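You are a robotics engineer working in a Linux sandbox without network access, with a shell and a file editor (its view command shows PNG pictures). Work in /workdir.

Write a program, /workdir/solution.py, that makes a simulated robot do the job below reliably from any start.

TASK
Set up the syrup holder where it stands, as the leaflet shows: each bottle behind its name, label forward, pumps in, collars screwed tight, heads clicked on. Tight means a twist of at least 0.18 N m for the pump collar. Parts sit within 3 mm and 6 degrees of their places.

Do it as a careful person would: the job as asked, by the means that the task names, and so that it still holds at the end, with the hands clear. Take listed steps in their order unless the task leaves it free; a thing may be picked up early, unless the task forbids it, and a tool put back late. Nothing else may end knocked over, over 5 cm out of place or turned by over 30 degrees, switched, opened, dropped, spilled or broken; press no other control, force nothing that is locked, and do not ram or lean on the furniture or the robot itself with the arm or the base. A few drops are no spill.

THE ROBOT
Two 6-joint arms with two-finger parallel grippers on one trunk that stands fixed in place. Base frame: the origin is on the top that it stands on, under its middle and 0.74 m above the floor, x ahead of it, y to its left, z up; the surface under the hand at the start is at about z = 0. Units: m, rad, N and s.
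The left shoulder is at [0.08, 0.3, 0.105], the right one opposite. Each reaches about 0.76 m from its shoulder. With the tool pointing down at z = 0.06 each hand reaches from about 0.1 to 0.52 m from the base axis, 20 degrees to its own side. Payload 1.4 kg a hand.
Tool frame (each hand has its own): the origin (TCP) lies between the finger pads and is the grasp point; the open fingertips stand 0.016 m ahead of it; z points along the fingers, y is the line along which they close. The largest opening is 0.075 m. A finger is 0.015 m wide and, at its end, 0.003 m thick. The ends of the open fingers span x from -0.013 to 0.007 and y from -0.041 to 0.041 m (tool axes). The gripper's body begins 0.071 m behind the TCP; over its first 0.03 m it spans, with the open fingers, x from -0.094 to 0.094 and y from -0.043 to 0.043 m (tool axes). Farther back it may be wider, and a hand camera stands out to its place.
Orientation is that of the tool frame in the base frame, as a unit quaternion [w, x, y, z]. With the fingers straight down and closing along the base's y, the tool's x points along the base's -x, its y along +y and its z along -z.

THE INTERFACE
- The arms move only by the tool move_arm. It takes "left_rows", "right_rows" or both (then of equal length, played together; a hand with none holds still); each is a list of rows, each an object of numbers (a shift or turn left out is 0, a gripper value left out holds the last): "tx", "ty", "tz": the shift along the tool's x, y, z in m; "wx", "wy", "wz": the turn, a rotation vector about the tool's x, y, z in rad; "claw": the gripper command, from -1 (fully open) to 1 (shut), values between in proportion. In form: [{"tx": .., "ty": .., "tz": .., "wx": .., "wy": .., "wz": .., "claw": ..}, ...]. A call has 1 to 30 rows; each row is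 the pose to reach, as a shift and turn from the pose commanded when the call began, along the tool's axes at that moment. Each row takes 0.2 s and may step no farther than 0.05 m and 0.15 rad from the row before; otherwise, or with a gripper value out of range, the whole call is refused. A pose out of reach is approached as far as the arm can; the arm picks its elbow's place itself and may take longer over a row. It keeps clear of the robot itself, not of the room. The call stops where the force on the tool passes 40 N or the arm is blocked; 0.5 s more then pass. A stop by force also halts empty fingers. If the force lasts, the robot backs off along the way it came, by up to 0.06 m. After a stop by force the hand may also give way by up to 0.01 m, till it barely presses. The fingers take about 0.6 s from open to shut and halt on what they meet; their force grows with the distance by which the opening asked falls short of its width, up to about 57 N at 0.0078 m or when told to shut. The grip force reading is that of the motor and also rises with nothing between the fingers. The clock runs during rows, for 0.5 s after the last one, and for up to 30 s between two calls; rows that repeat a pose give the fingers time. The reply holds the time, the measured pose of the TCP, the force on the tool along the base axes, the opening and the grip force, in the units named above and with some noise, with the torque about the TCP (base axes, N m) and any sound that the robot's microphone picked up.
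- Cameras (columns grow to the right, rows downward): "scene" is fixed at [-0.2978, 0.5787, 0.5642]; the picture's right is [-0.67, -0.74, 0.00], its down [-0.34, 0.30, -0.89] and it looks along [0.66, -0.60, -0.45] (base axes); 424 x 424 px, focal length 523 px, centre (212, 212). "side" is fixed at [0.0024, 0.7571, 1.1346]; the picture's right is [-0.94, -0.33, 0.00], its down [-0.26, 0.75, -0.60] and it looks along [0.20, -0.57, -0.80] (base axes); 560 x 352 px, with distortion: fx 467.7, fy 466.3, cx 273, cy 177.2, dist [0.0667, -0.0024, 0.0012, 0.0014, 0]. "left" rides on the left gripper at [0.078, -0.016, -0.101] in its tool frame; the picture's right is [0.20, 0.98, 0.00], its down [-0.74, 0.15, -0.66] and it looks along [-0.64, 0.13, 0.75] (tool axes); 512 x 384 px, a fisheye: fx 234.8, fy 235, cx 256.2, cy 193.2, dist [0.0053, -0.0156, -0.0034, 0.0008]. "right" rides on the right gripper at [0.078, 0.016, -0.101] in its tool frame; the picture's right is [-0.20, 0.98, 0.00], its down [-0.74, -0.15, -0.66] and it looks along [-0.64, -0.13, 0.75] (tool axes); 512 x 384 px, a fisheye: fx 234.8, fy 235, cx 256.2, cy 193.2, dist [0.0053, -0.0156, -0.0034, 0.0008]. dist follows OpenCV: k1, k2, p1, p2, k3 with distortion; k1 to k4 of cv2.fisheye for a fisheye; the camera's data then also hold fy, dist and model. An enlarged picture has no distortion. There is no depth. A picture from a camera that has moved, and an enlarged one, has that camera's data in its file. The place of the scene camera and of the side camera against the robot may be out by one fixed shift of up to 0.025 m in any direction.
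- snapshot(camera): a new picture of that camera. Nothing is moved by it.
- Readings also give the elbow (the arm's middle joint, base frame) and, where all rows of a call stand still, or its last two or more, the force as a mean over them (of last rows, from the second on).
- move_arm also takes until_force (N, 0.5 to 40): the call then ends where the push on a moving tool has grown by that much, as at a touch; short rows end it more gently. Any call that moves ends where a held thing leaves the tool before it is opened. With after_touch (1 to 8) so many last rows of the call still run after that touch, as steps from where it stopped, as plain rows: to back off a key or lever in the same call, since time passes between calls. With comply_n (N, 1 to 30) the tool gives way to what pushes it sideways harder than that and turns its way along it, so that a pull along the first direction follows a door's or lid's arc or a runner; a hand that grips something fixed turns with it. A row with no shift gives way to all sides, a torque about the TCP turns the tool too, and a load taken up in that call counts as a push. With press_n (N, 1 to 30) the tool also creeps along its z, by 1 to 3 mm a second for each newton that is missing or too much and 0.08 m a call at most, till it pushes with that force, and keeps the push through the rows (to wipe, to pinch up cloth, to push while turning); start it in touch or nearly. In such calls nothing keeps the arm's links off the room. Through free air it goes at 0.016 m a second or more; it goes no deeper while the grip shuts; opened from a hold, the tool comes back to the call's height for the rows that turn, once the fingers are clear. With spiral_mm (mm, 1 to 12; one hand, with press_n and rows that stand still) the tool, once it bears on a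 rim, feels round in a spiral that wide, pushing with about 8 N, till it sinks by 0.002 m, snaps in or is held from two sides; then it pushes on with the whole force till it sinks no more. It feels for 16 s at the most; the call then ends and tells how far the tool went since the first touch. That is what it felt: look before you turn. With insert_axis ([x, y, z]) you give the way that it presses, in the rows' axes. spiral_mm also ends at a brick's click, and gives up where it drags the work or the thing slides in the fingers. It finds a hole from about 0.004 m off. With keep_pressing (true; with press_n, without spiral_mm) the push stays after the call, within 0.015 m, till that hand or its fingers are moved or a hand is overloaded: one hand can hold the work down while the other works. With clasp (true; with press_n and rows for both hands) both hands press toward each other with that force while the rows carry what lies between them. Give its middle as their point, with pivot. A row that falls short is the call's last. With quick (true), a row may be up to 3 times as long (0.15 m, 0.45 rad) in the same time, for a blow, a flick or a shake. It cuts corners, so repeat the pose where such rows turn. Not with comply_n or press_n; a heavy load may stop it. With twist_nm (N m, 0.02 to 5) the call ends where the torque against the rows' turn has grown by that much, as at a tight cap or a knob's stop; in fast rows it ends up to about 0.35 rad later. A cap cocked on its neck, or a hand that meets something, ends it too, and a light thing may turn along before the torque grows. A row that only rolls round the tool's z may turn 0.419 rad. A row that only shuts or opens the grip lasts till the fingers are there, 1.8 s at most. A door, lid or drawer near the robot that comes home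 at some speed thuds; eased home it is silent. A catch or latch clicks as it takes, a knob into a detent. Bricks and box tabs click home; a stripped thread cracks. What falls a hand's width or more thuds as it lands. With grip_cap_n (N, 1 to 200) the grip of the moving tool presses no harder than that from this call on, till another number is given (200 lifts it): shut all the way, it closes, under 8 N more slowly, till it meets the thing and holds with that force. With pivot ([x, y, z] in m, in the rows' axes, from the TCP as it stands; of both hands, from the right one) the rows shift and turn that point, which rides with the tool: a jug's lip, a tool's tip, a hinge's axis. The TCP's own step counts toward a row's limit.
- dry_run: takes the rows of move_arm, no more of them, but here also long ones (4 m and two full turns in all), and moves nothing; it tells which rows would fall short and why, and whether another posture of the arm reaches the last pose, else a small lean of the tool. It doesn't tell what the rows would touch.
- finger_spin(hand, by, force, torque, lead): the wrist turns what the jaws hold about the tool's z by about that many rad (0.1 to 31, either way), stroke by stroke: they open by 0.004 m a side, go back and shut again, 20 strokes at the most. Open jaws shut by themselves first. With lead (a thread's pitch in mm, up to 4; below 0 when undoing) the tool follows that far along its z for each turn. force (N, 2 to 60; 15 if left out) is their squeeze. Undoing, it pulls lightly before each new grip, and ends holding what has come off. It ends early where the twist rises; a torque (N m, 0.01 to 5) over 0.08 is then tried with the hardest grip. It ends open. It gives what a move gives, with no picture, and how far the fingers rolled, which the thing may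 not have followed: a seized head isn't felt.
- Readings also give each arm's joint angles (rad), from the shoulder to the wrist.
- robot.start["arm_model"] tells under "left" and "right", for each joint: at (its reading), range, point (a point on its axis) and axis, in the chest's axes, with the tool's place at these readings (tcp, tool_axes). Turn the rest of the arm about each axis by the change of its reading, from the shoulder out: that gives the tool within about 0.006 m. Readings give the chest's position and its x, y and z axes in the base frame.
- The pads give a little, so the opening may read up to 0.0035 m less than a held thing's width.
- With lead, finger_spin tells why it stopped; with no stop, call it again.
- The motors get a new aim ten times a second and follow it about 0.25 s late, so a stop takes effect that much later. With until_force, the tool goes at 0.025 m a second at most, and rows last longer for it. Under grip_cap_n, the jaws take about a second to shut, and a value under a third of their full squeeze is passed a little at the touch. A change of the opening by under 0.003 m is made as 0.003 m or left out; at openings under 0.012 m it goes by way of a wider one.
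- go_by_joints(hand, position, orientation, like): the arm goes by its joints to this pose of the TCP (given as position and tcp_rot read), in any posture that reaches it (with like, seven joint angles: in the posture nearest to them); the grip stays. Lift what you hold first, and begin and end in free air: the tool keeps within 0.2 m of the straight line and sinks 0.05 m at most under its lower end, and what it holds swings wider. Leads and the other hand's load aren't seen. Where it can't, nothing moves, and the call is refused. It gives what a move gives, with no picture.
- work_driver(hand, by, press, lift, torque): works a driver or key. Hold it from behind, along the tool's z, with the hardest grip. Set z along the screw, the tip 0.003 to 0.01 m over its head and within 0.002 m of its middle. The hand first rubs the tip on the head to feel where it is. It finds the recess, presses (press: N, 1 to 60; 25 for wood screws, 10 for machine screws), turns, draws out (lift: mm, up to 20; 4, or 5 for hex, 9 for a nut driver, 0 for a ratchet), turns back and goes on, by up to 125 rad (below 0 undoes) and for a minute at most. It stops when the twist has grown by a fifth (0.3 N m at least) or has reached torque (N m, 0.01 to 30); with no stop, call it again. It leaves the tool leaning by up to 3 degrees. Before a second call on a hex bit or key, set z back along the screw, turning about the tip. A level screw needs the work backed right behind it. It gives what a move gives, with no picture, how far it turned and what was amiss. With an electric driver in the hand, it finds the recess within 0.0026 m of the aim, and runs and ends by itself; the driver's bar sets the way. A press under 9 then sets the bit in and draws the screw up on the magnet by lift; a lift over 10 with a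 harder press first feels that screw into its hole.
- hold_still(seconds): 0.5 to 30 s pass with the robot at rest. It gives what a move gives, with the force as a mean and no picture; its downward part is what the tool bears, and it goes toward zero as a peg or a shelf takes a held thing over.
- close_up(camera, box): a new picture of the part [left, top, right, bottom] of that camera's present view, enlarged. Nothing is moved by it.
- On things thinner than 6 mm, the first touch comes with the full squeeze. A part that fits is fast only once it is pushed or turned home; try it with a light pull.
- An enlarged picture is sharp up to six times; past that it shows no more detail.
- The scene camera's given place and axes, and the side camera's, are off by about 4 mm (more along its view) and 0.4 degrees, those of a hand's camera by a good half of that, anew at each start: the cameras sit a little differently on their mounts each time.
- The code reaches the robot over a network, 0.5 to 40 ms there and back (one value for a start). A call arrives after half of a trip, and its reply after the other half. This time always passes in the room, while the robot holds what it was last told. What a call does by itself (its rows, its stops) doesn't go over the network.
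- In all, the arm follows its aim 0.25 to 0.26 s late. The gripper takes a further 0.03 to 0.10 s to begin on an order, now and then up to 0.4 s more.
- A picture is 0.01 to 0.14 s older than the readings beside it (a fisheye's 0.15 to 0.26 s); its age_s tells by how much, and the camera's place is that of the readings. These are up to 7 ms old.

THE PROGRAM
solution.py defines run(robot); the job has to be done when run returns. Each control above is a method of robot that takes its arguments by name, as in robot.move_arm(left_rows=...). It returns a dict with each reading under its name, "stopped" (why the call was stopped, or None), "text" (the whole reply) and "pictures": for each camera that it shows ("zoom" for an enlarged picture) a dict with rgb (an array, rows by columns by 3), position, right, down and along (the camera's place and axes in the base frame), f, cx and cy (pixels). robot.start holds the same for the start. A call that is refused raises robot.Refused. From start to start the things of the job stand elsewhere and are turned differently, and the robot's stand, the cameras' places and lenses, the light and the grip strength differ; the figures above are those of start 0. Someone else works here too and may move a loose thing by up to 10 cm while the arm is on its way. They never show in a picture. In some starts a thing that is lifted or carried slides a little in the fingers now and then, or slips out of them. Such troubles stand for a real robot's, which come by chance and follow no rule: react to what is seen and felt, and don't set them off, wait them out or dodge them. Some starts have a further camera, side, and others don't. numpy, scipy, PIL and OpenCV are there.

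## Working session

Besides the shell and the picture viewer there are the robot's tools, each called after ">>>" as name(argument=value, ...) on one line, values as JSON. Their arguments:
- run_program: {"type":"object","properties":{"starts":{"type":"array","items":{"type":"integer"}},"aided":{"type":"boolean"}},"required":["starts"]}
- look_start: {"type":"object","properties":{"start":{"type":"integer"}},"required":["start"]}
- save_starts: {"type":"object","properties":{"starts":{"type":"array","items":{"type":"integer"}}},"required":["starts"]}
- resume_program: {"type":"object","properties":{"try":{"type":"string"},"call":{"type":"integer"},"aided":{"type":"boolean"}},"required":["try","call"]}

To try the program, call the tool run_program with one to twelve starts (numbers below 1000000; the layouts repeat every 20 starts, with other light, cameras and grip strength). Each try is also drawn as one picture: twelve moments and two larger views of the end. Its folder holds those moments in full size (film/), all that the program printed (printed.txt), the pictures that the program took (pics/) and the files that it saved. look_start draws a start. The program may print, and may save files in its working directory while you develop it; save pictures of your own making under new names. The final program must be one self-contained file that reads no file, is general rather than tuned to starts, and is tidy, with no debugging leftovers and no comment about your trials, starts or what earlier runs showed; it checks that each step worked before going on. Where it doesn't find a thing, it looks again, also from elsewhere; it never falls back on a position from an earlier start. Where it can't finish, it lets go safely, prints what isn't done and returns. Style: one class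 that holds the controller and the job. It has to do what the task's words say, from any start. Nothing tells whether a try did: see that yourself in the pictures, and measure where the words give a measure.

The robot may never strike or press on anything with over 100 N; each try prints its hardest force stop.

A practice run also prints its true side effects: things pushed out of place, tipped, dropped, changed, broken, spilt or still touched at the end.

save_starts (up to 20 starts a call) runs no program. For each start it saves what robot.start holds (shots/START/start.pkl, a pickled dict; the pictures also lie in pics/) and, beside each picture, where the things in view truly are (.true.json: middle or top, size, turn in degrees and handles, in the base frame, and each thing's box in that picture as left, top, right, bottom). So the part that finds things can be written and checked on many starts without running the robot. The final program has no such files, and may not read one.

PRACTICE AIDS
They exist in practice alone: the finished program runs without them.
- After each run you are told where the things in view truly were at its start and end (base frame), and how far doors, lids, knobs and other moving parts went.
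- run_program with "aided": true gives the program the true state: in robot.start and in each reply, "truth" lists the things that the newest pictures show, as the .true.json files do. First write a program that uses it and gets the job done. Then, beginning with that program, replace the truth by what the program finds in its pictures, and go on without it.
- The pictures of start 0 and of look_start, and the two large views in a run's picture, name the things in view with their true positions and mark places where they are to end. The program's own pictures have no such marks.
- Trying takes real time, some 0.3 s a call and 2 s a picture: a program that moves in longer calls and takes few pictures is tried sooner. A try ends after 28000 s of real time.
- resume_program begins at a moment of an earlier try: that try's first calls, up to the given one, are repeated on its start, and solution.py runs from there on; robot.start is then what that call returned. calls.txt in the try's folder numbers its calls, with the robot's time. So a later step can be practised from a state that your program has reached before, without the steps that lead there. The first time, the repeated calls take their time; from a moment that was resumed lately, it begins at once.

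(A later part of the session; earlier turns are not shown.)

>>> run_program(starts=[143,149,160,161,162,164,165,168,173,174,175,179], aided=true)

```text
start 143: the program ran to its end; ended at 1121 s after 667 calls; force stops 0; side effects: none; picture: runs/032_start143/film.png
truly, at the start (base frame, m): vanilla syrup bottle middle [0.42, 0.102, 0.073], turned -90.0 degrees; syrup pump middle [0.425, -0.062, 0.094], turned -90.0 degrees; caramel syrup bottle middle [0.437, 0.007, 0.073], turned -69.0 degrees; syrup pump middle [0.425, -0.127, 0.094], turned -90.0 degrees; mint syrup bottle middle [0.438, 0.21, 0.073], turned -99.0 degrees; syrup pump middle [0.425, -0.192, 0.094], turned -90.0 degrees; pump collar middle [0.223, 0.185, 0.017], turned 90.0 degrees; pump head middle [0.22, -0.186, 0.019], turned 0.0 degrees; pump collar middle [0.291, 0.185, 0.017], turned 90.0 degrees; pump head middle [0.282, -0.186, 0.019], turned 0.0 degrees; pump collar middle [0.353, 0.185, 0.017], turned 90.0 degrees; pump head middle [0.344, -0.186, 0.019], turned 0.0 degrees; syrup leaflet middle [0.566, -0.487, 0.133], turned -95.0 degrees; small drying board middle [0.335, 0.0, 0.067], turned -90.0 degrees; syrup holder middle [0.265, 0.0, 0.025], turned -90.0 degrees; yellow bar cloth middle [0.321, 0.699, 0.023], its own corners [[0.331, 0.802, 0.012], [0.331, 0.694, 0.005], [0.335, 0.575, 0.038], [0.234, 0.734, 0.005]], 33% lying open
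truly, at the end (base frame, m): vanilla syrup bottle middle [0.266, 0.075, 0.081], turned -92.0 degrees; syrup pump middle [0.266, -0.074, 0.106], turned -71.0 degrees; caramel syrup bottle middle [0.266, 0.0, 0.081], turned -92.0 degrees; syrup pump middle [0.266, 0.001, 0.106], turned -60.0 degrees; mint syrup bottle middle [0.266, -0.075, 0.081], turned -91.0 degrees; syrup pump middle [0.266, 0.075, 0.106], turned -23.0 degrees; pump collar middle [0.266, -0.075, 0.143], turned 138.0 degrees; pump head middle [0.25, 0.077, 0.186], turned -97.0 degrees; pump collar middle [0.266, 0.0, 0.143], turned 31.0 degrees; pump head middle [0.25, 0.001, 0.186], turned -92.0 degrees; pump collar middle [0.266, 0.075, 0.143], turned 69.0 degrees; pump head middle [0.251, -0.074, 0.186], turned -92.0 degrees; syrup leaflet middle [0.566, -0.487, 0.133], turned -95.0 degrees; syrup holder middle [0.265, 0.0, 0.025], turned -90.0 degrees; small drying board middle [0.335, 0.0, 0.067], turned -90.0 degrees; yellow bar cloth middle [0.321, 0.699, 0.023], its own corners [[0.331, 0.802, 0.012], [0.331, 0.694, 0.005], [0.335, 0.575, 0.038], [0.234, 0.734, 0.005]], 33% lying open
end calls 667 min 45

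start 149: the program ran to its end; ended at 1704 s after 947 calls; force stops 0; side effects: none; picture: runs/032_start149/film.png
truly, at the start (base frame, m): vanilla syrup bottle middle [0.37, 0.152, 0.073], turned -90.0 degrees; syrup pump middle [0.375, -0.012, 0.094], turned -90.0 degrees; caramel syrup bottle middle [0.37, 0.064, 0.073], turned -90.0 degrees; syrup pump middle [0.375, -0.077, 0.094], turned -90.0 degrees; mint syrup bottle middle [0.381, 0.245, 0.073], turned 115.0 degrees; syrup pump middle [0.375, -0.142, 0.094], turned -90.0 degrees; pump collar middle [0.173, 0.235, 0.017], turned 90.0 degrees; pump head middle [0.162, -0.109, 0.019], turned 175.0 degrees; pump collar middle [0.241, 0.235, 0.017], turned 90.0 degrees; pump head middle [0.232, -0.136, 0.019], turned 0.0 degrees; pump collar middle [0.303, 0.235, 0.017], turned 90.0 degrees; pump head middle [0.315, -0.118, 0.019], turned 178.0 degrees; syrup leaflet middle [0.519, -0.426, 0.133], turned -91.0 degrees; syrup holder middle [0.215, 0.05, 0.025], turned -90.0 degrees; small drying board middle [0.285, 0.05, 0.067], turned -90.0 degrees; teal t-shirt middle [0.256, -0.687, 0.037], its own corners (two of the hem, then the upper outer ends) [[0.24, -0.705, 0.005], [0.249, -0.654, 0.006], [0.22, -0.599, 0.005], [0.306, -0.732, 0.005]], the middle of its top edge [0.253, -0.659, 0.068], 18% lying open
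truly, at the end (base frame, m): vanilla syrup bottle middle [0.215, 0.125, 0.081], turned -92.0 degrees; syrup pump middle [0.216, 0.049, 0.106], turned -82.0 degrees; caramel syrup bottle middle [0.216, 0.05, 0.081], turned -91.0 degrees; syrup pump middle [0.216, -0.025, 0.106], turned -66.0 degrees; mint syrup bottle middle [0.215, -0.025, 0.081], turned -93.0 degrees; syrup pump middle [0.215, 0.125, 0.106], turned -92.0 degrees; pump collar middle [0.215, 0.125, 0.143], turned 141.0 degrees; pump head middle [0.2, -0.025, 0.186], turned -92.0 degrees; pump collar middle [0.215, -0.025, 0.143], turned 118.0 degrees; pump head middle [0.2, 0.05, 0.186], turned -90.0 degrees; pump collar middle [0.216, 0.05, 0.143], turned 74.0 degrees; pump head middle [0.2, 0.125, 0.186], turned -91.0 degrees; syrup leaflet middle [0.519, -0.426, 0.133], turned -91.0 degrees; syrup holder middle [0.215, 0.05, 0.025], turned -90.0 degrees; small drying board middle [0.285, 0.05, 0.067], turned -90.0 degrees; teal t-shirt middle [0.256, -0.687, 0.037], its own corners (two of the hem, then the upper outer ends) [[0.24, -0.705, 0.005], [0.249, -0.654, 0.006], [0.22, -0.599, 0.005], [0.306, -0.732, 0.005]], the middle of its top edge [0.253, -0.659, 0.068], 18% lying open
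end calls 947 min 60 170:the vanilla slipped out. 653:INJECT head 51 658:something has been moved. 849:the left hand found no free way.

start 160: the program ran to its end; ended at 1169 s after 734 calls; force stops 0; side effects: none; picture: runs/032_start160/film.png
truly, at the start (base frame, m): vanilla syrup bottle middle [0.417, 0.21, 0.073], turned 83.0 degrees; syrup pump middle [0.425, 0.038, 0.094], turned -90.0 degrees; caramel syrup bottle middle [0.405, 0.098, 0.073], turned 169.0 degrees; syrup pump middle [0.425, -0.027, 0.094], turned -90.0 degrees; mint syrup bottle middle [0.42, 0.29, 0.073], turned -90.0 degrees; syrup pump middle [0.425, -0.092, 0.094], turned -90.0 degrees; pump collar middle [0.223, 0.285, 0.017], turned 90.0 degrees; pump head middle [0.211, -0.079, 0.019], turned -134.0 degrees; pump collar middle [0.291, 0.285, 0.017], turned 90.0 degrees; pump head middle [0.282, -0.086, 0.019], turned 0.0 degrees; pump collar middle [0.353, 0.285, 0.017], turned 90.0 degrees; pump head middle [0.344, -0.086, 0.019], turned 0.0 degrees; syrup leaflet middle [0.586, -0.38, 0.133], turned -94.0 degrees; small drying board middle [0.335, 0.1, 0.067], turned -90.0 degrees; syrup holder middle [0.265, 0.1, 0.025], turned -90.0 degrees; teal t-shirt middle [0.306, -0.637, 0.037], its own corners (two of the hem, then the upper outer ends) [[0.29, -0.655, 0.005], [0.299, -0.604, 0.006], [0.27, -0.549, 0.005], [0.356, -0.682, 0.005]], the middle of its top edge [0.303, -0.609, 0.068], 18% lying open
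truly, at the end (base frame, m): vanilla syrup bottle middle [0.265, 0.175, 0.081], turned -92.0 degrees; syrup pump middle [0.265, 0.175, 0.106], turned -41.0 degrees; caramel syrup bottle middle [0.265, 0.1, 0.081], turned -92.0 degrees; syrup pump middle [0.265, 0.1, 0.106], turned -50.0 degrees; mint syrup bottle middle [0.266, 0.025, 0.081], turned -92.0 degrees; syrup pump middle [0.266, 0.024, 0.106], turned -72.0 degrees; pump collar middle [0.265, 0.175, 0.143], turned -16.0 degrees; pump head middle [0.25, 0.175, 0.186], turned -91.0 degrees; pump collar middle [0.266, 0.025, 0.143], turned 74.0 degrees; pump head middle [0.25, 0.1, 0.186], turned -91.0 degrees; pump collar middle [0.265, 0.1, 0.143], turned 78.0 degrees; pump head middle [0.251, 0.024, 0.186], turned -91.0 degrees; syrup holder middle [0.265, 0.1, 0.025], turned -90.0 degrees; small drying board middle [0.335, 0.1, 0.067], turned -90.0 degrees; syrup leaflet middle [0.586, -0.38, 0.133], turned -94.0 degrees; teal t-shirt middle [0.306, -0.637, 0.037], its own corners (two of the hem, then the upper outer ends) [[0.29, -0.655, 0.005], [0.299, -0.604, 0.006], [0.27, -0.549, 0.005], [0.356, -0.682, 0.005]], the middle of its top edge [0.303, -0.609, 0.068], 18% lying open
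end calls 734 min 48 277:INJECT collar 74 313:disturbed

start 161: the program ran to its end; ended at 1169 s after 710 calls; force stops 0; side effects: none; picture: runs/032_start161/film.png
truly, at the start (base frame, m): vanilla syrup bottle middle [0.431, 0.15, 0.073], turned -90.0 degrees; syrup pump middle [0.425, -0.012, 0.094], turned -90.0 degrees; caramel syrup bottle middle [0.439, 0.067, 0.073], turned -18.0 degrees; syrup pump middle [0.425, -0.077, 0.094], turned -90.0 degrees; mint syrup bottle middle [0.436, 0.24, 0.073], turned 130.0 degrees; syrup pump middle [0.425, -0.142, 0.094], turned -90.0 degrees; pump collar middle [0.214, 0.246, 0.017], turned 165.0 degrees; pump head middle [0.219, -0.116, 0.019], turned 9.0 degrees; pump collar middle [0.291, 0.235, 0.017], turned 90.0 degrees; pump head middle [0.282, -0.136, 0.019], turned 0.0 degrees; pump collar middle [0.353, 0.235, 0.017], turned 90.0 degrees; pump head middle [0.344, -0.136, 0.019], turned 0.0 degrees; syrup leaflet middle [0.599, -0.322, 0.133], turned -90.0 degrees; small drying board middle [0.335, 0.05, 0.067], turned -90.0 degrees; syrup holder middle [0.265, 0.05, 0.025], turned -90.0 degrees; teal t-shirt middle [0.306, -0.687, 0.037], its own corners (two of the hem, then the upper outer ends) [[0.29, -0.705, 0.005], [0.299, -0.654, 0.006], [0.27, -0.599, 0.005], [0.356, -0.732, 0.005]], the middle of its top edge [0.303, -0.659, 0.068], 18% lying open
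truly, at the end (base frame, m): vanilla syrup bottle middle [0.265, 0.125, 0.081], turned -93.0 degrees; syrup pump middle [0.266, 0.125, 0.106], turned -65.0 degrees; caramel syrup bottle middle [0.265, 0.05, 0.081], turned -92.0 degrees; syrup pump middle [0.264, -0.025, 0.106], turned -62.0 degrees; mint syrup bottle middle [0.265, -0.025, 0.081], turned -93.0 degrees; syrup pump middle [0.265, 0.05, 0.106], turned -45.0 degrees; pump collar middle [0.265, 0.125, 0.143], turned -156.0 degrees; pump head middle [0.25, 0.05, 0.186], turned -91.0 degrees; pump collar middle [0.265, -0.025, 0.143], turned 65.0 degrees; pump head middle [0.25, 0.125, 0.186], turned -90.0 degrees; pump collar middle [0.265, 0.05, 0.143], turned 76.0 degrees; pump head middle [0.249, -0.024, 0.186], turned -93.0 degrees; syrup leaflet middle [0.599, -0.322, 0.133], turned -90.0 degrees; syrup holder middle [0.265, 0.05, 0.025], turned -90.0 degrees; small drying board middle [0.335, 0.05, 0.067], turned -90.0 degrees; teal t-shirt middle [0.306, -0.687, 0.037], its own corners (two of the hem, then the upper outer ends) [[0.29, -0.705, 0.005], [0.299, -0.654, 0.006], [0.27, -0.599, 0.005], [0.356, -0.732, 0.005]], the middle of its top edge [0.303, -0.659, 0.068], 18% lying open
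end calls 710 min 46 54:INJECT holder 35 81:something has been moved.

start 162: the program ran to its end; ended at 1164 s after 695 calls; force stops 0; side effects: none; picture: runs/032_start162/film.png
truly, at the start (base frame, m): vanilla syrup bottle middle [0.42, 0.102, 0.073], turned -90.0 degrees; syrup pump middle [0.425, -0.062, 0.094], turned -90.0 degrees; caramel syrup bottle middle [0.42, 0.014, 0.073], turned -90.0 degrees; syrup pump middle [0.425, -0.127, 0.094], turned -90.0 degrees; mint syrup bottle middle [0.42, 0.19, 0.073], turned -90.0 degrees; syrup pump middle [0.425, -0.192, 0.094], turned -90.0 degrees; pump collar middle [0.223, 0.185, 0.017], turned 90.0 degrees; pump head middle [0.202, -0.175, 0.019], turned 0.0 degrees; pump collar middle [0.291, 0.185, 0.017], turned 90.0 degrees; pump head middle [0.273, -0.16, 0.019], turned 115.0 degrees; pump collar middle [0.353, 0.185, 0.017], turned 90.0 degrees; pump head middle [0.344, -0.186, 0.019], turned 0.0 degrees; syrup leaflet middle [0.601, -0.436, 0.133], turned -91.0 degrees; small drying board middle [0.335, 0.0, 0.067], turned -90.0 degrees; syrup holder middle [0.265, 0.0, 0.025], turned -90.0 degrees; yellow bar cloth middle [0.321, 0.699, 0.023], its own corners [[0.331, 0.802, 0.012], [0.331, 0.694, 0.005], [0.335, 0.575, 0.038], [0.234, 0.734, 0.005]], 33% lying open
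truly, at the end (base frame, m): vanilla syrup bottle middle [0.265, 0.075, 0.081], turned -93.0 degrees; syrup pump middle [0.266, -0.075, 0.106], turned -70.0 degrees; caramel syrup bottle middle [0.266, 0.0, 0.081], turned -92.0 degrees; syrup pump middle [0.266, 0.0, 0.106], turned -58.0 degrees; mint syrup bottle middle [0.265, -0.075, 0.081], turned -92.0 degrees; syrup pump middle [0.265, 0.075, 0.106], turned -31.0 degrees; pump collar middle [0.265, -0.075, 0.143], turned 144.0 degrees; pump head middle [0.25, 0.075, 0.186], turned -92.0 degrees; pump collar middle [0.266, 0.0, 0.143], turned 103.0 degrees; pump head middle [0.251, -0.074, 0.186], turned -92.0 degrees; pump collar middle [0.265, 0.075, 0.143], turned 81.0 degrees; pump head middle [0.25, 0.0, 0.186], turned -91.0 degrees; syrup leaflet middle [0.601, -0.436, 0.133], turned -91.0 degrees; syrup holder middle [0.265, 0.0, 0.025], turned -90.0 degrees; small drying board middle [0.335, 0.0, 0.067], turned -90.0 degrees; yellow bar cloth middle [0.321, 0.699, 0.023], its own corners [[0.331, 0.802, 0.012], [0.331, 0.694, 0.005], [0.335, 0.575, 0.038], [0.234, 0.734, 0.005]], 33% lying open
end calls 695 min 48

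start 164: the program ran to its end; ended at 1174 s after 736 calls; force stops 0; side effects: none; picture: runs/032_start164/film.png
truly, at the start (base frame, m): vanilla syrup bottle middle [0.42, 0.102, 0.073], turned -90.0 degrees; syrup pump middle [0.425, -0.062, 0.094], turned -90.0 degrees; caramel syrup bottle middle [0.407, 0.001, 0.073], turned -123.0 degrees; syrup pump middle [0.425, -0.127, 0.094], turned -90.0 degrees; mint syrup bottle middle [0.431, 0.18, 0.073], turned 64.0 degrees; syrup pump middle [0.425, -0.192, 0.094], turned -90.0 degrees; pump collar middle [0.223, 0.185, 0.017], turned 90.0 degrees; pump head middle [0.22, -0.186, 0.019], turned 0.0 degrees; pump collar middle [0.291, 0.185, 0.017], turned 90.0 degrees; pump head middle [0.282, -0.186, 0.019], turned 0.0 degrees; pump collar middle [0.353, 0.185, 0.017], turned 90.0 degrees; pump head middle [0.34, -0.185, 0.019], turned -92.0 degrees; syrup leaflet middle [0.586, -0.487, 0.133], turned -94.0 degrees; small drying board middle [0.335, 0.0, 0.067], turned -90.0 degrees; syrup holder middle [0.265, 0.0, 0.025], turned -90.0 degrees; yellow bar cloth middle [0.321, 0.699, 0.023], its own corners [[0.331, 0.802, 0.012], [0.331, 0.694, 0.005], [0.335, 0.575, 0.038], [0.234, 0.734, 0.005]], 33% lying open
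truly, at the end (base frame, m): vanilla syrup bottle middle [0.265, 0.075, 0.081], turned -93.0 degrees; syrup pump middle [0.265, -0.074, 0.106], turned -104.0 degrees; caramel syrup bottle middle [0.266, 0.0, 0.081], turned -92.0 degrees; syrup pump middle [0.266, 0.0, 0.106], turned -48.0 degrees; mint syrup bottle middle [0.266, -0.074, 0.081], turned -91.0 degrees; syrup pump middle [0.266, 0.075, 0.106], turned -34.0 degrees; pump collar middle [0.266, -0.074, 0.143], turned 144.0 degrees; pump head middle [0.25, 0.075, 0.186], turned -90.0 degrees; pump collar middle [0.266, 0.0, 0.143], turned 100.0 degrees; pump head middle [0.251, 0.001, 0.186], turned -92.0 degrees; pump collar middle [0.265, 0.075, 0.143], turned 76.0 degrees; pump head middle [0.25, -0.074, 0.186], turned -90.0 degrees; syrup leaflet middle [0.586, -0.487, 0.133], turned -94.0 degrees; syrup holder middle [0.265, 0.0, 0.025], turned -90.0 degrees; small drying board middle [0.335, 0.0, 0.067], turned -90.0 degrees; yellow bar cloth middle [0.321, 0.699, 0.023], its own corners [[0.331, 0.802, 0.012], [0.331, 0.694, 0.005], [0.335, 0.575, 0.038], [0.234, 0.734, 0.005]], 33% lying open
end calls 736 min 48

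start 165: the program ran to its end; ended at 1352 s after 914 calls; force stops 0; side effects: none; picture: runs/032_start165/film.png
truly, at the start (base frame, m): vanilla syrup bottle middle [0.4, 0.106, 0.073], turned -177.0 degrees; syrup pump middle [0.425, -0.062, 0.094], turned -90.0 degrees; caramel syrup bottle middle [0.42, 0.014, 0.073], turned -90.0 degrees; syrup pump middle [0.425, -0.127, 0.094], turned -90.0 degrees; mint syrup bottle middle [0.42, 0.19, 0.073], turned -90.0 degrees; syrup pump middle [0.425, -0.192, 0.094], turned -90.0 degrees; pump collar middle [0.223, 0.185, 0.017], turned 90.0 degrees; pump head middle [0.194, -0.161, 0.019], turned -82.0 degrees; pump collar middle [0.291, 0.185, 0.017], turned 90.0 degrees; pump head middle [0.282, -0.186, 0.019], turned 0.0 degrees; pump collar middle [0.353, 0.185, 0.017], turned 90.0 degrees; pump head middle [0.361, -0.166, 0.019], turned 18.0 degrees; syrup leaflet middle [0.546, -0.459, 0.133], turned -90.0 degrees; small drying board middle [0.335, 0.0, 0.067], turned -90.0 degrees; syrup holder middle [0.265, 0.0, 0.025], turned -90.0 degrees; yellow bar cloth middle [0.321, 0.699, 0.023], its own corners [[0.331, 0.802, 0.012], [0.331, 0.694, 0.005], [0.335, 0.575, 0.038], [0.234, 0.734, 0.005]], 33% lying open
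truly, at the end (base frame, m): vanilla syrup bottle middle [0.265, 0.075, 0.081], turned -92.0 degrees; syrup pump middle [0.264, -0.075, 0.106], turned -81.0 degrees; caramel syrup bottle middle [0.265, 0.0, 0.081], turned -92.0 degrees; syrup pump middle [0.265, 0.001, 0.106], turned -88.0 degrees; mint syrup bottle middle [0.265, -0.075, 0.081], turned -92.0 degrees; syrup pump middle [0.265, 0.074, 0.106], turned -62.0 degrees; pump collar middle [0.265, -0.075, 0.143], turned 137.0 degrees; pump head middle [0.194, -0.161, 0.019], turned -82.0 degrees; pump collar middle [0.265, 0.0, 0.143], turned 52.0 degrees; pump head middle [0.25, 0.074, 0.186], turned -90.0 degrees; pump collar middle [0.265, 0.075, 0.143], turned 68.0 degrees; pump head middle [0.361, -0.166, 0.019], turned 18.0 degrees; syrup leaflet middle [0.546, -0.459, 0.133], turned -90.0 degrees; small drying board middle [0.335, 0.0, 0.067], turned -90.0 degrees; syrup holder middle [0.265, 0.0, 0.025], turned -90.0 degrees; yellow bar cloth middle [0.321, 0.699, 0.023], its own corners [[0.331, 0.802, 0.012], [0.331, 0.694, 0.005], [0.335, 0.575, 0.038], [0.234, 0.734, 0.005]], 33% lying open
end calls 914 min 51 148:the right hand found no free way. 583:the fingers do not get round the head. 625:the fingers do not get round the head. 667:the fingers do not get round the head. 709:the fingers do not get round the head. GAVE UP put_head 751:the fingers do not get round the head. 793:the fingers do not get round the head. 835:the fingers do not get round the head. 877:the fingers do not get round the head. GAVE UP put_head 877:Not done at the holder's middle place: head clicked on.

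start 168: the program ran to its end; ended at 1285 s after 786 calls; force stops 0; side effects: none; picture: runs/032_start168/film.png
truly, at the start (base frame, m): vanilla syrup bottle middle [0.427, 0.111, 0.073], turned -139.0 degrees; syrup pump middle [0.425, -0.062, 0.094], turned -90.0 degrees; caramel syrup bottle middle [0.406, 0.016, 0.073], turned 110.0 degrees; syrup pump middle [0.425, -0.127, 0.094], turned -90.0 degrees; mint syrup bottle middle [0.42, 0.19, 0.073], turned -90.0 degrees; syrup pump middle [0.425, -0.192, 0.094], turned -90.0 degrees; pump collar middle [0.21, 0.18, 0.017], turned -26.0 degrees; pump head middle [0.22, -0.186, 0.019], turned 0.0 degrees; pump collar middle [0.291, 0.185, 0.017], turned 90.0 degrees; pump head middle [0.275, -0.173, 0.019], turned -174.0 degrees; pump collar middle [0.353, 0.185, 0.017], turned 90.0 degrees; pump head middle [0.344, -0.186, 0.019], turned 0.0 degrees; syrup leaflet middle [0.589, -0.463, 0.133], turned -94.0 degrees; small drying board middle [0.335, 0.0, 0.067], turned -90.0 degrees; syrup holder middle [0.265, 0.0, 0.025], turned -90.0 degrees; yellow bar cloth middle [0.321, 0.699, 0.023], its own corners [[0.331, 0.802, 0.012], [0.331, 0.694, 0.005], [0.335, 0.575, 0.038], [0.234, 0.734, 0.005]], 33% lying open
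truly, at the end (base frame, m): vanilla syrup bottle middle [0.266, 0.075, 0.081], turned -92.0 degrees; syrup pump middle [0.264, -0.075, 0.106], turned -71.0 degrees; caramel syrup bottle middle [0.265, 0.0, 0.081], turned -93.0 degrees; syrup pump middle [0.265, 0.074, 0.106], turned -91.0 degrees; mint syrup bottle middle [0.265, -0.075, 0.081], turned -92.0 degrees; syrup pump middle [0.264, 0.0, 0.106], turned -93.0 degrees; pump collar middle [0.265, -0.075, 0.143], turned 21.0 degrees; pump head middle [0.25, 0.075, 0.186], turned -93.0 degrees; pump collar middle [0.265, 0.0, 0.143], turned 100.0 degrees; pump head middle [0.249, 0.001, 0.186], turned -93.0 degrees; pump collar middle [0.266, 0.075, 0.143], turned 77.0 degrees; pump head middle [0.344, -0.186, 0.019], turned 0.0 degrees; syrup leaflet middle [0.589, -0.463, 0.133], turned -94.0 degrees; syrup holder middle [0.265, 0.0, 0.025], turned -90.0 degrees; small drying board middle [0.335, 0.0, 0.067], turned -90.0 degrees; yellow bar cloth middle [0.321, 0.699, 0.023], its own corners [[0.331, 0.802, 0.012], [0.331, 0.694, 0.005], [0.335, 0.575, 0.038], [0.234, 0.734, 0.005]], 33% lying open
end calls 786 min 50 642:INJECT head 76 675:no head can be taken to its place. 700:no head can be taken to its place. 724:no head can be taken to its place. 748:no head can be taken to its place. GAVE UP put_head 748:Not done at the holder's right place: head clicked on.

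start 173: the program ran to its end; ended at 1139 s after 706 calls; force stops 0; side effects: none; picture: runs/032_start173/film.png
truly, at the start (base frame, m): vanilla syrup bottle middle [0.42, 0.102, 0.073], turned -90.0 degrees; syrup pump middle [0.425, -0.062, 0.094], turned -90.0 degrees; caramel syrup bottle middle [0.42, 0.014, 0.073], turned -90.0 degrees; syrup pump middle [0.425, -0.127, 0.094], turned -90.0 degrees; mint syrup bottle middle [0.423, 0.208, 0.073], turned 8.0 degrees; syrup pump middle [0.425, -0.192, 0.094], turned -90.0 degrees; pump collar middle [0.208, 0.195, 0.017], turned 149.0 degrees; pump head middle [0.22, -0.186, 0.019], turned 0.0 degrees; pump collar middle [0.291, 0.185, 0.017], turned 90.0 degrees; pump head middle [0.282, -0.186, 0.019], turned 0.0 degrees; pump collar middle [0.353, 0.185, 0.017], turned 90.0 degrees; pump head middle [0.344, -0.186, 0.019], turned 0.0 degrees; syrup leaflet middle [0.575, -0.478, 0.133], turned -91.0 degrees; small drying board middle [0.335, 0.0, 0.067], turned -90.0 degrees; syrup holder middle [0.265, 0.0, 0.025], turned -90.0 degrees; yellow bar cloth middle [0.321, 0.699, 0.023], its own corners [[0.331, 0.802, 0.012], [0.331, 0.694, 0.005], [0.335, 0.575, 0.038], [0.234, 0.734, 0.005]], 33% lying open
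truly, at the end (base frame, m): vanilla syrup bottle middle [0.266, 0.075, 0.081], turned -92.0 degrees; syrup pump middle [0.265, -0.074, 0.106], turned -84.0 degrees; caramel syrup bottle middle [0.265, 0.0, 0.081], turned -92.0 degrees; syrup pump middle [0.265, 0.0, 0.106], turned -52.0 degrees; mint syrup bottle middle [0.265, -0.075, 0.081], turned -92.0 degrees; syrup pump middle [0.266, 0.076, 0.106], turned -34.0 degrees; pump collar middle [0.265, -0.075, 0.143], turned -160.0 degrees; pump head middle [0.25, 0.076, 0.186], turned -91.0 degrees; pump collar middle [0.265, 0.0, 0.143], turned 42.0 degrees; pump head middle [0.249, 0.001, 0.186], turned -93.0 degrees; pump collar middle [0.266, 0.075, 0.143], turned 79.0 degrees; pump head middle [0.249, -0.074, 0.186], turned -93.0 degrees; syrup leaflet middle [0.575, -0.478, 0.133], turned -91.0 degrees; small drying board middle [0.335, 0.0, 0.067], turned -90.0 degrees; syrup holder middle [0.265, 0.0, 0.025], turned -90.0 degrees; yellow bar cloth middle [0.321, 0.699, 0.023], its own corners [[0.331, 0.802, 0.012], [0.331, 0.694, 0.005], [0.335, 0.575, 0.038], [0.234, 0.734, 0.005]], 33% lying open
end calls 706 min 46 556:INJECT head 40 560:something has been moved.

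start 174: the program ran to its end; ended at 1140 s after 696 calls; force stops 0; side effects: none; picture: runs/032_start174/film.png
truly, at the start (base frame, m): vanilla syrup bottle middle [0.42, 0.102, 0.073], turned -90.0 degrees; syrup pump middle [0.425, -0.062, 0.094], turned -90.0 degrees; caramel syrup bottle middle [0.402, -0.004, 0.073], turned 168.0 degrees; syrup pump middle [0.425, -0.127, 0.094], turned -90.0 degrees; mint syrup bottle middle [0.42, 0.19, 0.073], turned -90.0 degrees; syrup pump middle [0.425, -0.192, 0.094], turned -90.0 degrees; pump collar middle [0.205, 0.171, 0.017], turned -24.0 degrees; pump head middle [0.217, -0.171, 0.019], turned 87.0 degrees; pump collar middle [0.291, 0.185, 0.017], turned 90.0 degrees; pump head middle [0.282, -0.186, 0.019], turned 0.0 degrees; pump collar middle [0.353, 0.185, 0.017], turned 90.0 degrees; pump head middle [0.344, -0.186, 0.019], turned 0.0 degrees; syrup leaflet middle [0.561, -0.495, 0.133], turned -94.0 degrees; small drying board middle [0.335, 0.0, 0.067], turned -90.0 degrees; syrup holder middle [0.265, 0.0, 0.025], turned -90.0 degrees; yellow bar cloth middle [0.321, 0.699, 0.023], its own corners [[0.331, 0.802, 0.012], [0.331, 0.694, 0.005], [0.335, 0.575, 0.038], [0.234, 0.734, 0.005]], 33% lying open
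truly, at the end (base frame, m): vanilla syrup bottle middle [0.265, 0.075, 0.081], turned -93.0 degrees; syrup pump middle [0.266, -0.075, 0.106], turned -74.0 degrees; caramel syrup bottle middle [0.265, 0.0, 0.081], turned -92.0 degrees; syrup pump middle [0.266, 0.0, 0.106], turned -77.0 degrees; mint syrup bottle middle [0.265, -0.075, 0.081], turned -93.0 degrees; syrup pump middle [0.265, 0.075, 0.106], turned -107.0 degrees; pump collar middle [0.265, -0.075, 0.143], turned 32.0 degrees; pump head middle [0.25, -0.075, 0.186], turned -90.0 degrees; pump collar middle [0.265, 0.0, 0.143], turned 100.0 degrees; pump head middle [0.25, 0.075, 0.186], turned -90.0 degrees; pump collar middle [0.265, 0.075, 0.143], turned 74.0 degrees; pump head middle [0.25, 0.0, 0.186], turned -90.0 degrees; syrup leaflet middle [0.561, -0.495, 0.133], turned -94.0 degrees; small drying board middle [0.335, 0.0, 0.067], turned -90.0 degrees; syrup holder middle [0.265, 0.0, 0.025], turned -90.0 degrees; yellow bar cloth middle [0.321, 0.699, 0.023], its own corners [[0.331, 0.802, 0.012], [0.331, 0.694, 0.005], [0.335, 0.575, 0.038], [0.234, 0.734, 0.005]], 33% lying open
end calls 696 min 47 593:INJECT head 33

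start 175: the program ran to its end; ended at 1135 s after 688 calls; force stops 0; side effects: none; picture: runs/032_start175/film.png
truly, at the start (base frame, m): vanilla syrup bottle middle [0.42, 0.102, 0.073], turned -90.0 degrees; syrup pump middle [0.425, -0.062, 0.094], turned -90.0 degrees; caramel syrup bottle middle [0.42, 0.014, 0.073], turned -90.0 degrees; syrup pump middle [0.425, -0.127, 0.094], turned -90.0 degrees; mint syrup bottle middle [0.434, 0.192, 0.073], turned 83.0 degrees; syrup pump middle [0.425, -0.192, 0.094], turned -90.0 degrees; pump collar middle [0.223, 0.185, 0.017], turned 90.0 degrees; pump head middle [0.22, -0.186, 0.019], turned 0.0 degrees; pump collar middle [0.291, 0.185, 0.017], turned 90.0 degrees; pump head middle [0.282, -0.186, 0.019], turned 0.0 degrees; pump collar middle [0.353, 0.185, 0.017], turned 90.0 degrees; pump head middle [0.344, -0.186, 0.019], turned 0.0 degrees; syrup leaflet middle [0.551, -0.466, 0.133], turned -88.0 degrees; small drying board middle [0.335, 0.0, 0.067], turned -90.0 degrees; syrup holder middle [0.265, 0.0, 0.025], turned -90.0 degrees; yellow bar cloth middle [0.321, 0.699, 0.023], its own corners [[0.331, 0.802, 0.012], [0.331, 0.694, 0.005], [0.335, 0.575, 0.038], [0.234, 0.734, 0.005]], 33% lying open
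truly, at the end (base frame, m): vanilla syrup bottle middle [0.266, 0.075, 0.081], turned -92.0 degrees; syrup pump middle [0.266, -0.075, 0.106], turned -75.0 degrees; caramel syrup bottle middle [0.266, 0.0, 0.081], turned -92.0 degrees; syrup pump middle [0.265, 0.075, 0.106], turned -47.0 degrees; mint syrup bottle middle [0.265, -0.075, 0.081], turned -92.0 degrees; syrup pump middle [0.266, 0.0, 0.106], turned -42.0 degrees; pump collar middle [0.265, -0.075, 0.143], turned 124.0 degrees; pump head middle [0.249, 0.075, 0.186], turned -92.0 degrees; pump collar middle [0.266, 0.0, 0.143], turned 51.0 degrees; pump head middle [0.25, 0.0, 0.186], turned -91.0 degrees; pump collar middle [0.266, 0.075, 0.143], turned 77.0 degrees; pump head middle [0.251, -0.074, 0.186], turned -94.0 degrees; syrup leaflet middle [0.551, -0.466, 0.133], turned -88.0 degrees; syrup holder middle [0.265, 0.0, 0.025], turned -90.0 degrees; small drying board middle [0.335, 0.0, 0.067], turned -90.0 degrees; yellow bar cloth middle [0.321, 0.699, 0.023], its own corners [[0.331, 0.802, 0.012], [0.331, 0.694, 0.005], [0.335, 0.575, 0.038], [0.234, 0.734, 0.005]], 33% lying open
end calls 688 min 47

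start 179: the program ran to its end; ended at 1110 s after 667 calls; force stops 0; side effects: none; picture: runs/032_start179/film.png
truly, at the start (base frame, m): vanilla syrup bottle middle [0.42, 0.102, 0.073], turned -90.0 degrees; syrup pump middle [0.425, -0.062, 0.094], turned -90.0 degrees; caramel syrup bottle middle [0.42, 0.014, 0.073], turned -90.0 degrees; syrup pump middle [0.425, -0.127, 0.094], turned -90.0 degrees; mint syrup bottle middle [0.425, 0.171, 0.073], turned 5.0 degrees; syrup pump middle [0.425, -0.192, 0.094], turned -90.0 degrees; pump collar middle [0.223, 0.185, 0.017], turned 90.0 degrees; pump head middle [0.22, -0.186, 0.019], turned 0.0 degrees; pump collar middle [0.291, 0.185, 0.017], turned 90.0 degrees; pump head middle [0.282, -0.186, 0.019], turned 0.0 degrees; pump collar middle [0.353, 0.185, 0.017], turned 90.0 degrees; pump head middle [0.344, -0.186, 0.019], turned 0.0 degrees; syrup leaflet middle [0.556, -0.499, 0.133], turned -94.0 degrees; small drying board middle [0.335, 0.0, 0.067], turned -90.0 degrees; syrup holder middle [0.265, 0.0, 0.025], turned -90.0 degrees; yellow bar cloth middle [0.321, 0.699, 0.023], its own corners [[0.331, 0.802, 0.012], [0.331, 0.694, 0.005], [0.335, 0.575, 0.038], [0.234, 0.734, 0.005]], 33% lying open
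truly, at the end (base frame, m): vanilla syrup bottle middle [0.265, 0.075, 0.081], turned -92.0 degrees; syrup pump middle [0.266, -0.075, 0.106], turned -63.0 degrees; caramel syrup bottle middle [0.266, 0.0, 0.081], turned -92.0 degrees; syrup pump middle [0.266, 0.0, 0.106], turned -52.0 degrees; mint syrup bottle middle [0.265, -0.075, 0.081], turned -92.0 degrees; syrup pump middle [0.266, 0.075, 0.106], turned -45.0 degrees; pump collar middle [0.265, -0.075, 0.143], turned 140.0 degrees; pump head middle [0.25, 0.075, 0.186], turned -92.0 degrees; pump collar middle [0.266, 0.0, 0.143], turned 95.0 degrees; pump head middle [0.251, 0.0, 0.186], turned -91.0 degrees; pump collar middle [0.265, 0.075, 0.143], turned 80.0 degrees; pump head middle [0.25, -0.074, 0.186], turned -92.0 degrees; syrup leaflet middle [0.556, -0.499, 0.133], turned -94.0 degrees; small drying board middle [0.335, 0.0, 0.067], turned -90.0 degrees; syrup holder middle [0.265, 0.0, 0.025], turned -90.0 degrees; yellow bar cloth middle [0.321, 0.699, 0.023], its own corners [[0.331, 0.802, 0.012], [0.331, 0.694, 0.005], [0.335, 0.575, 0.038], [0.234, 0.734, 0.005]], 33% lying open
end calls 667 min 45
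```

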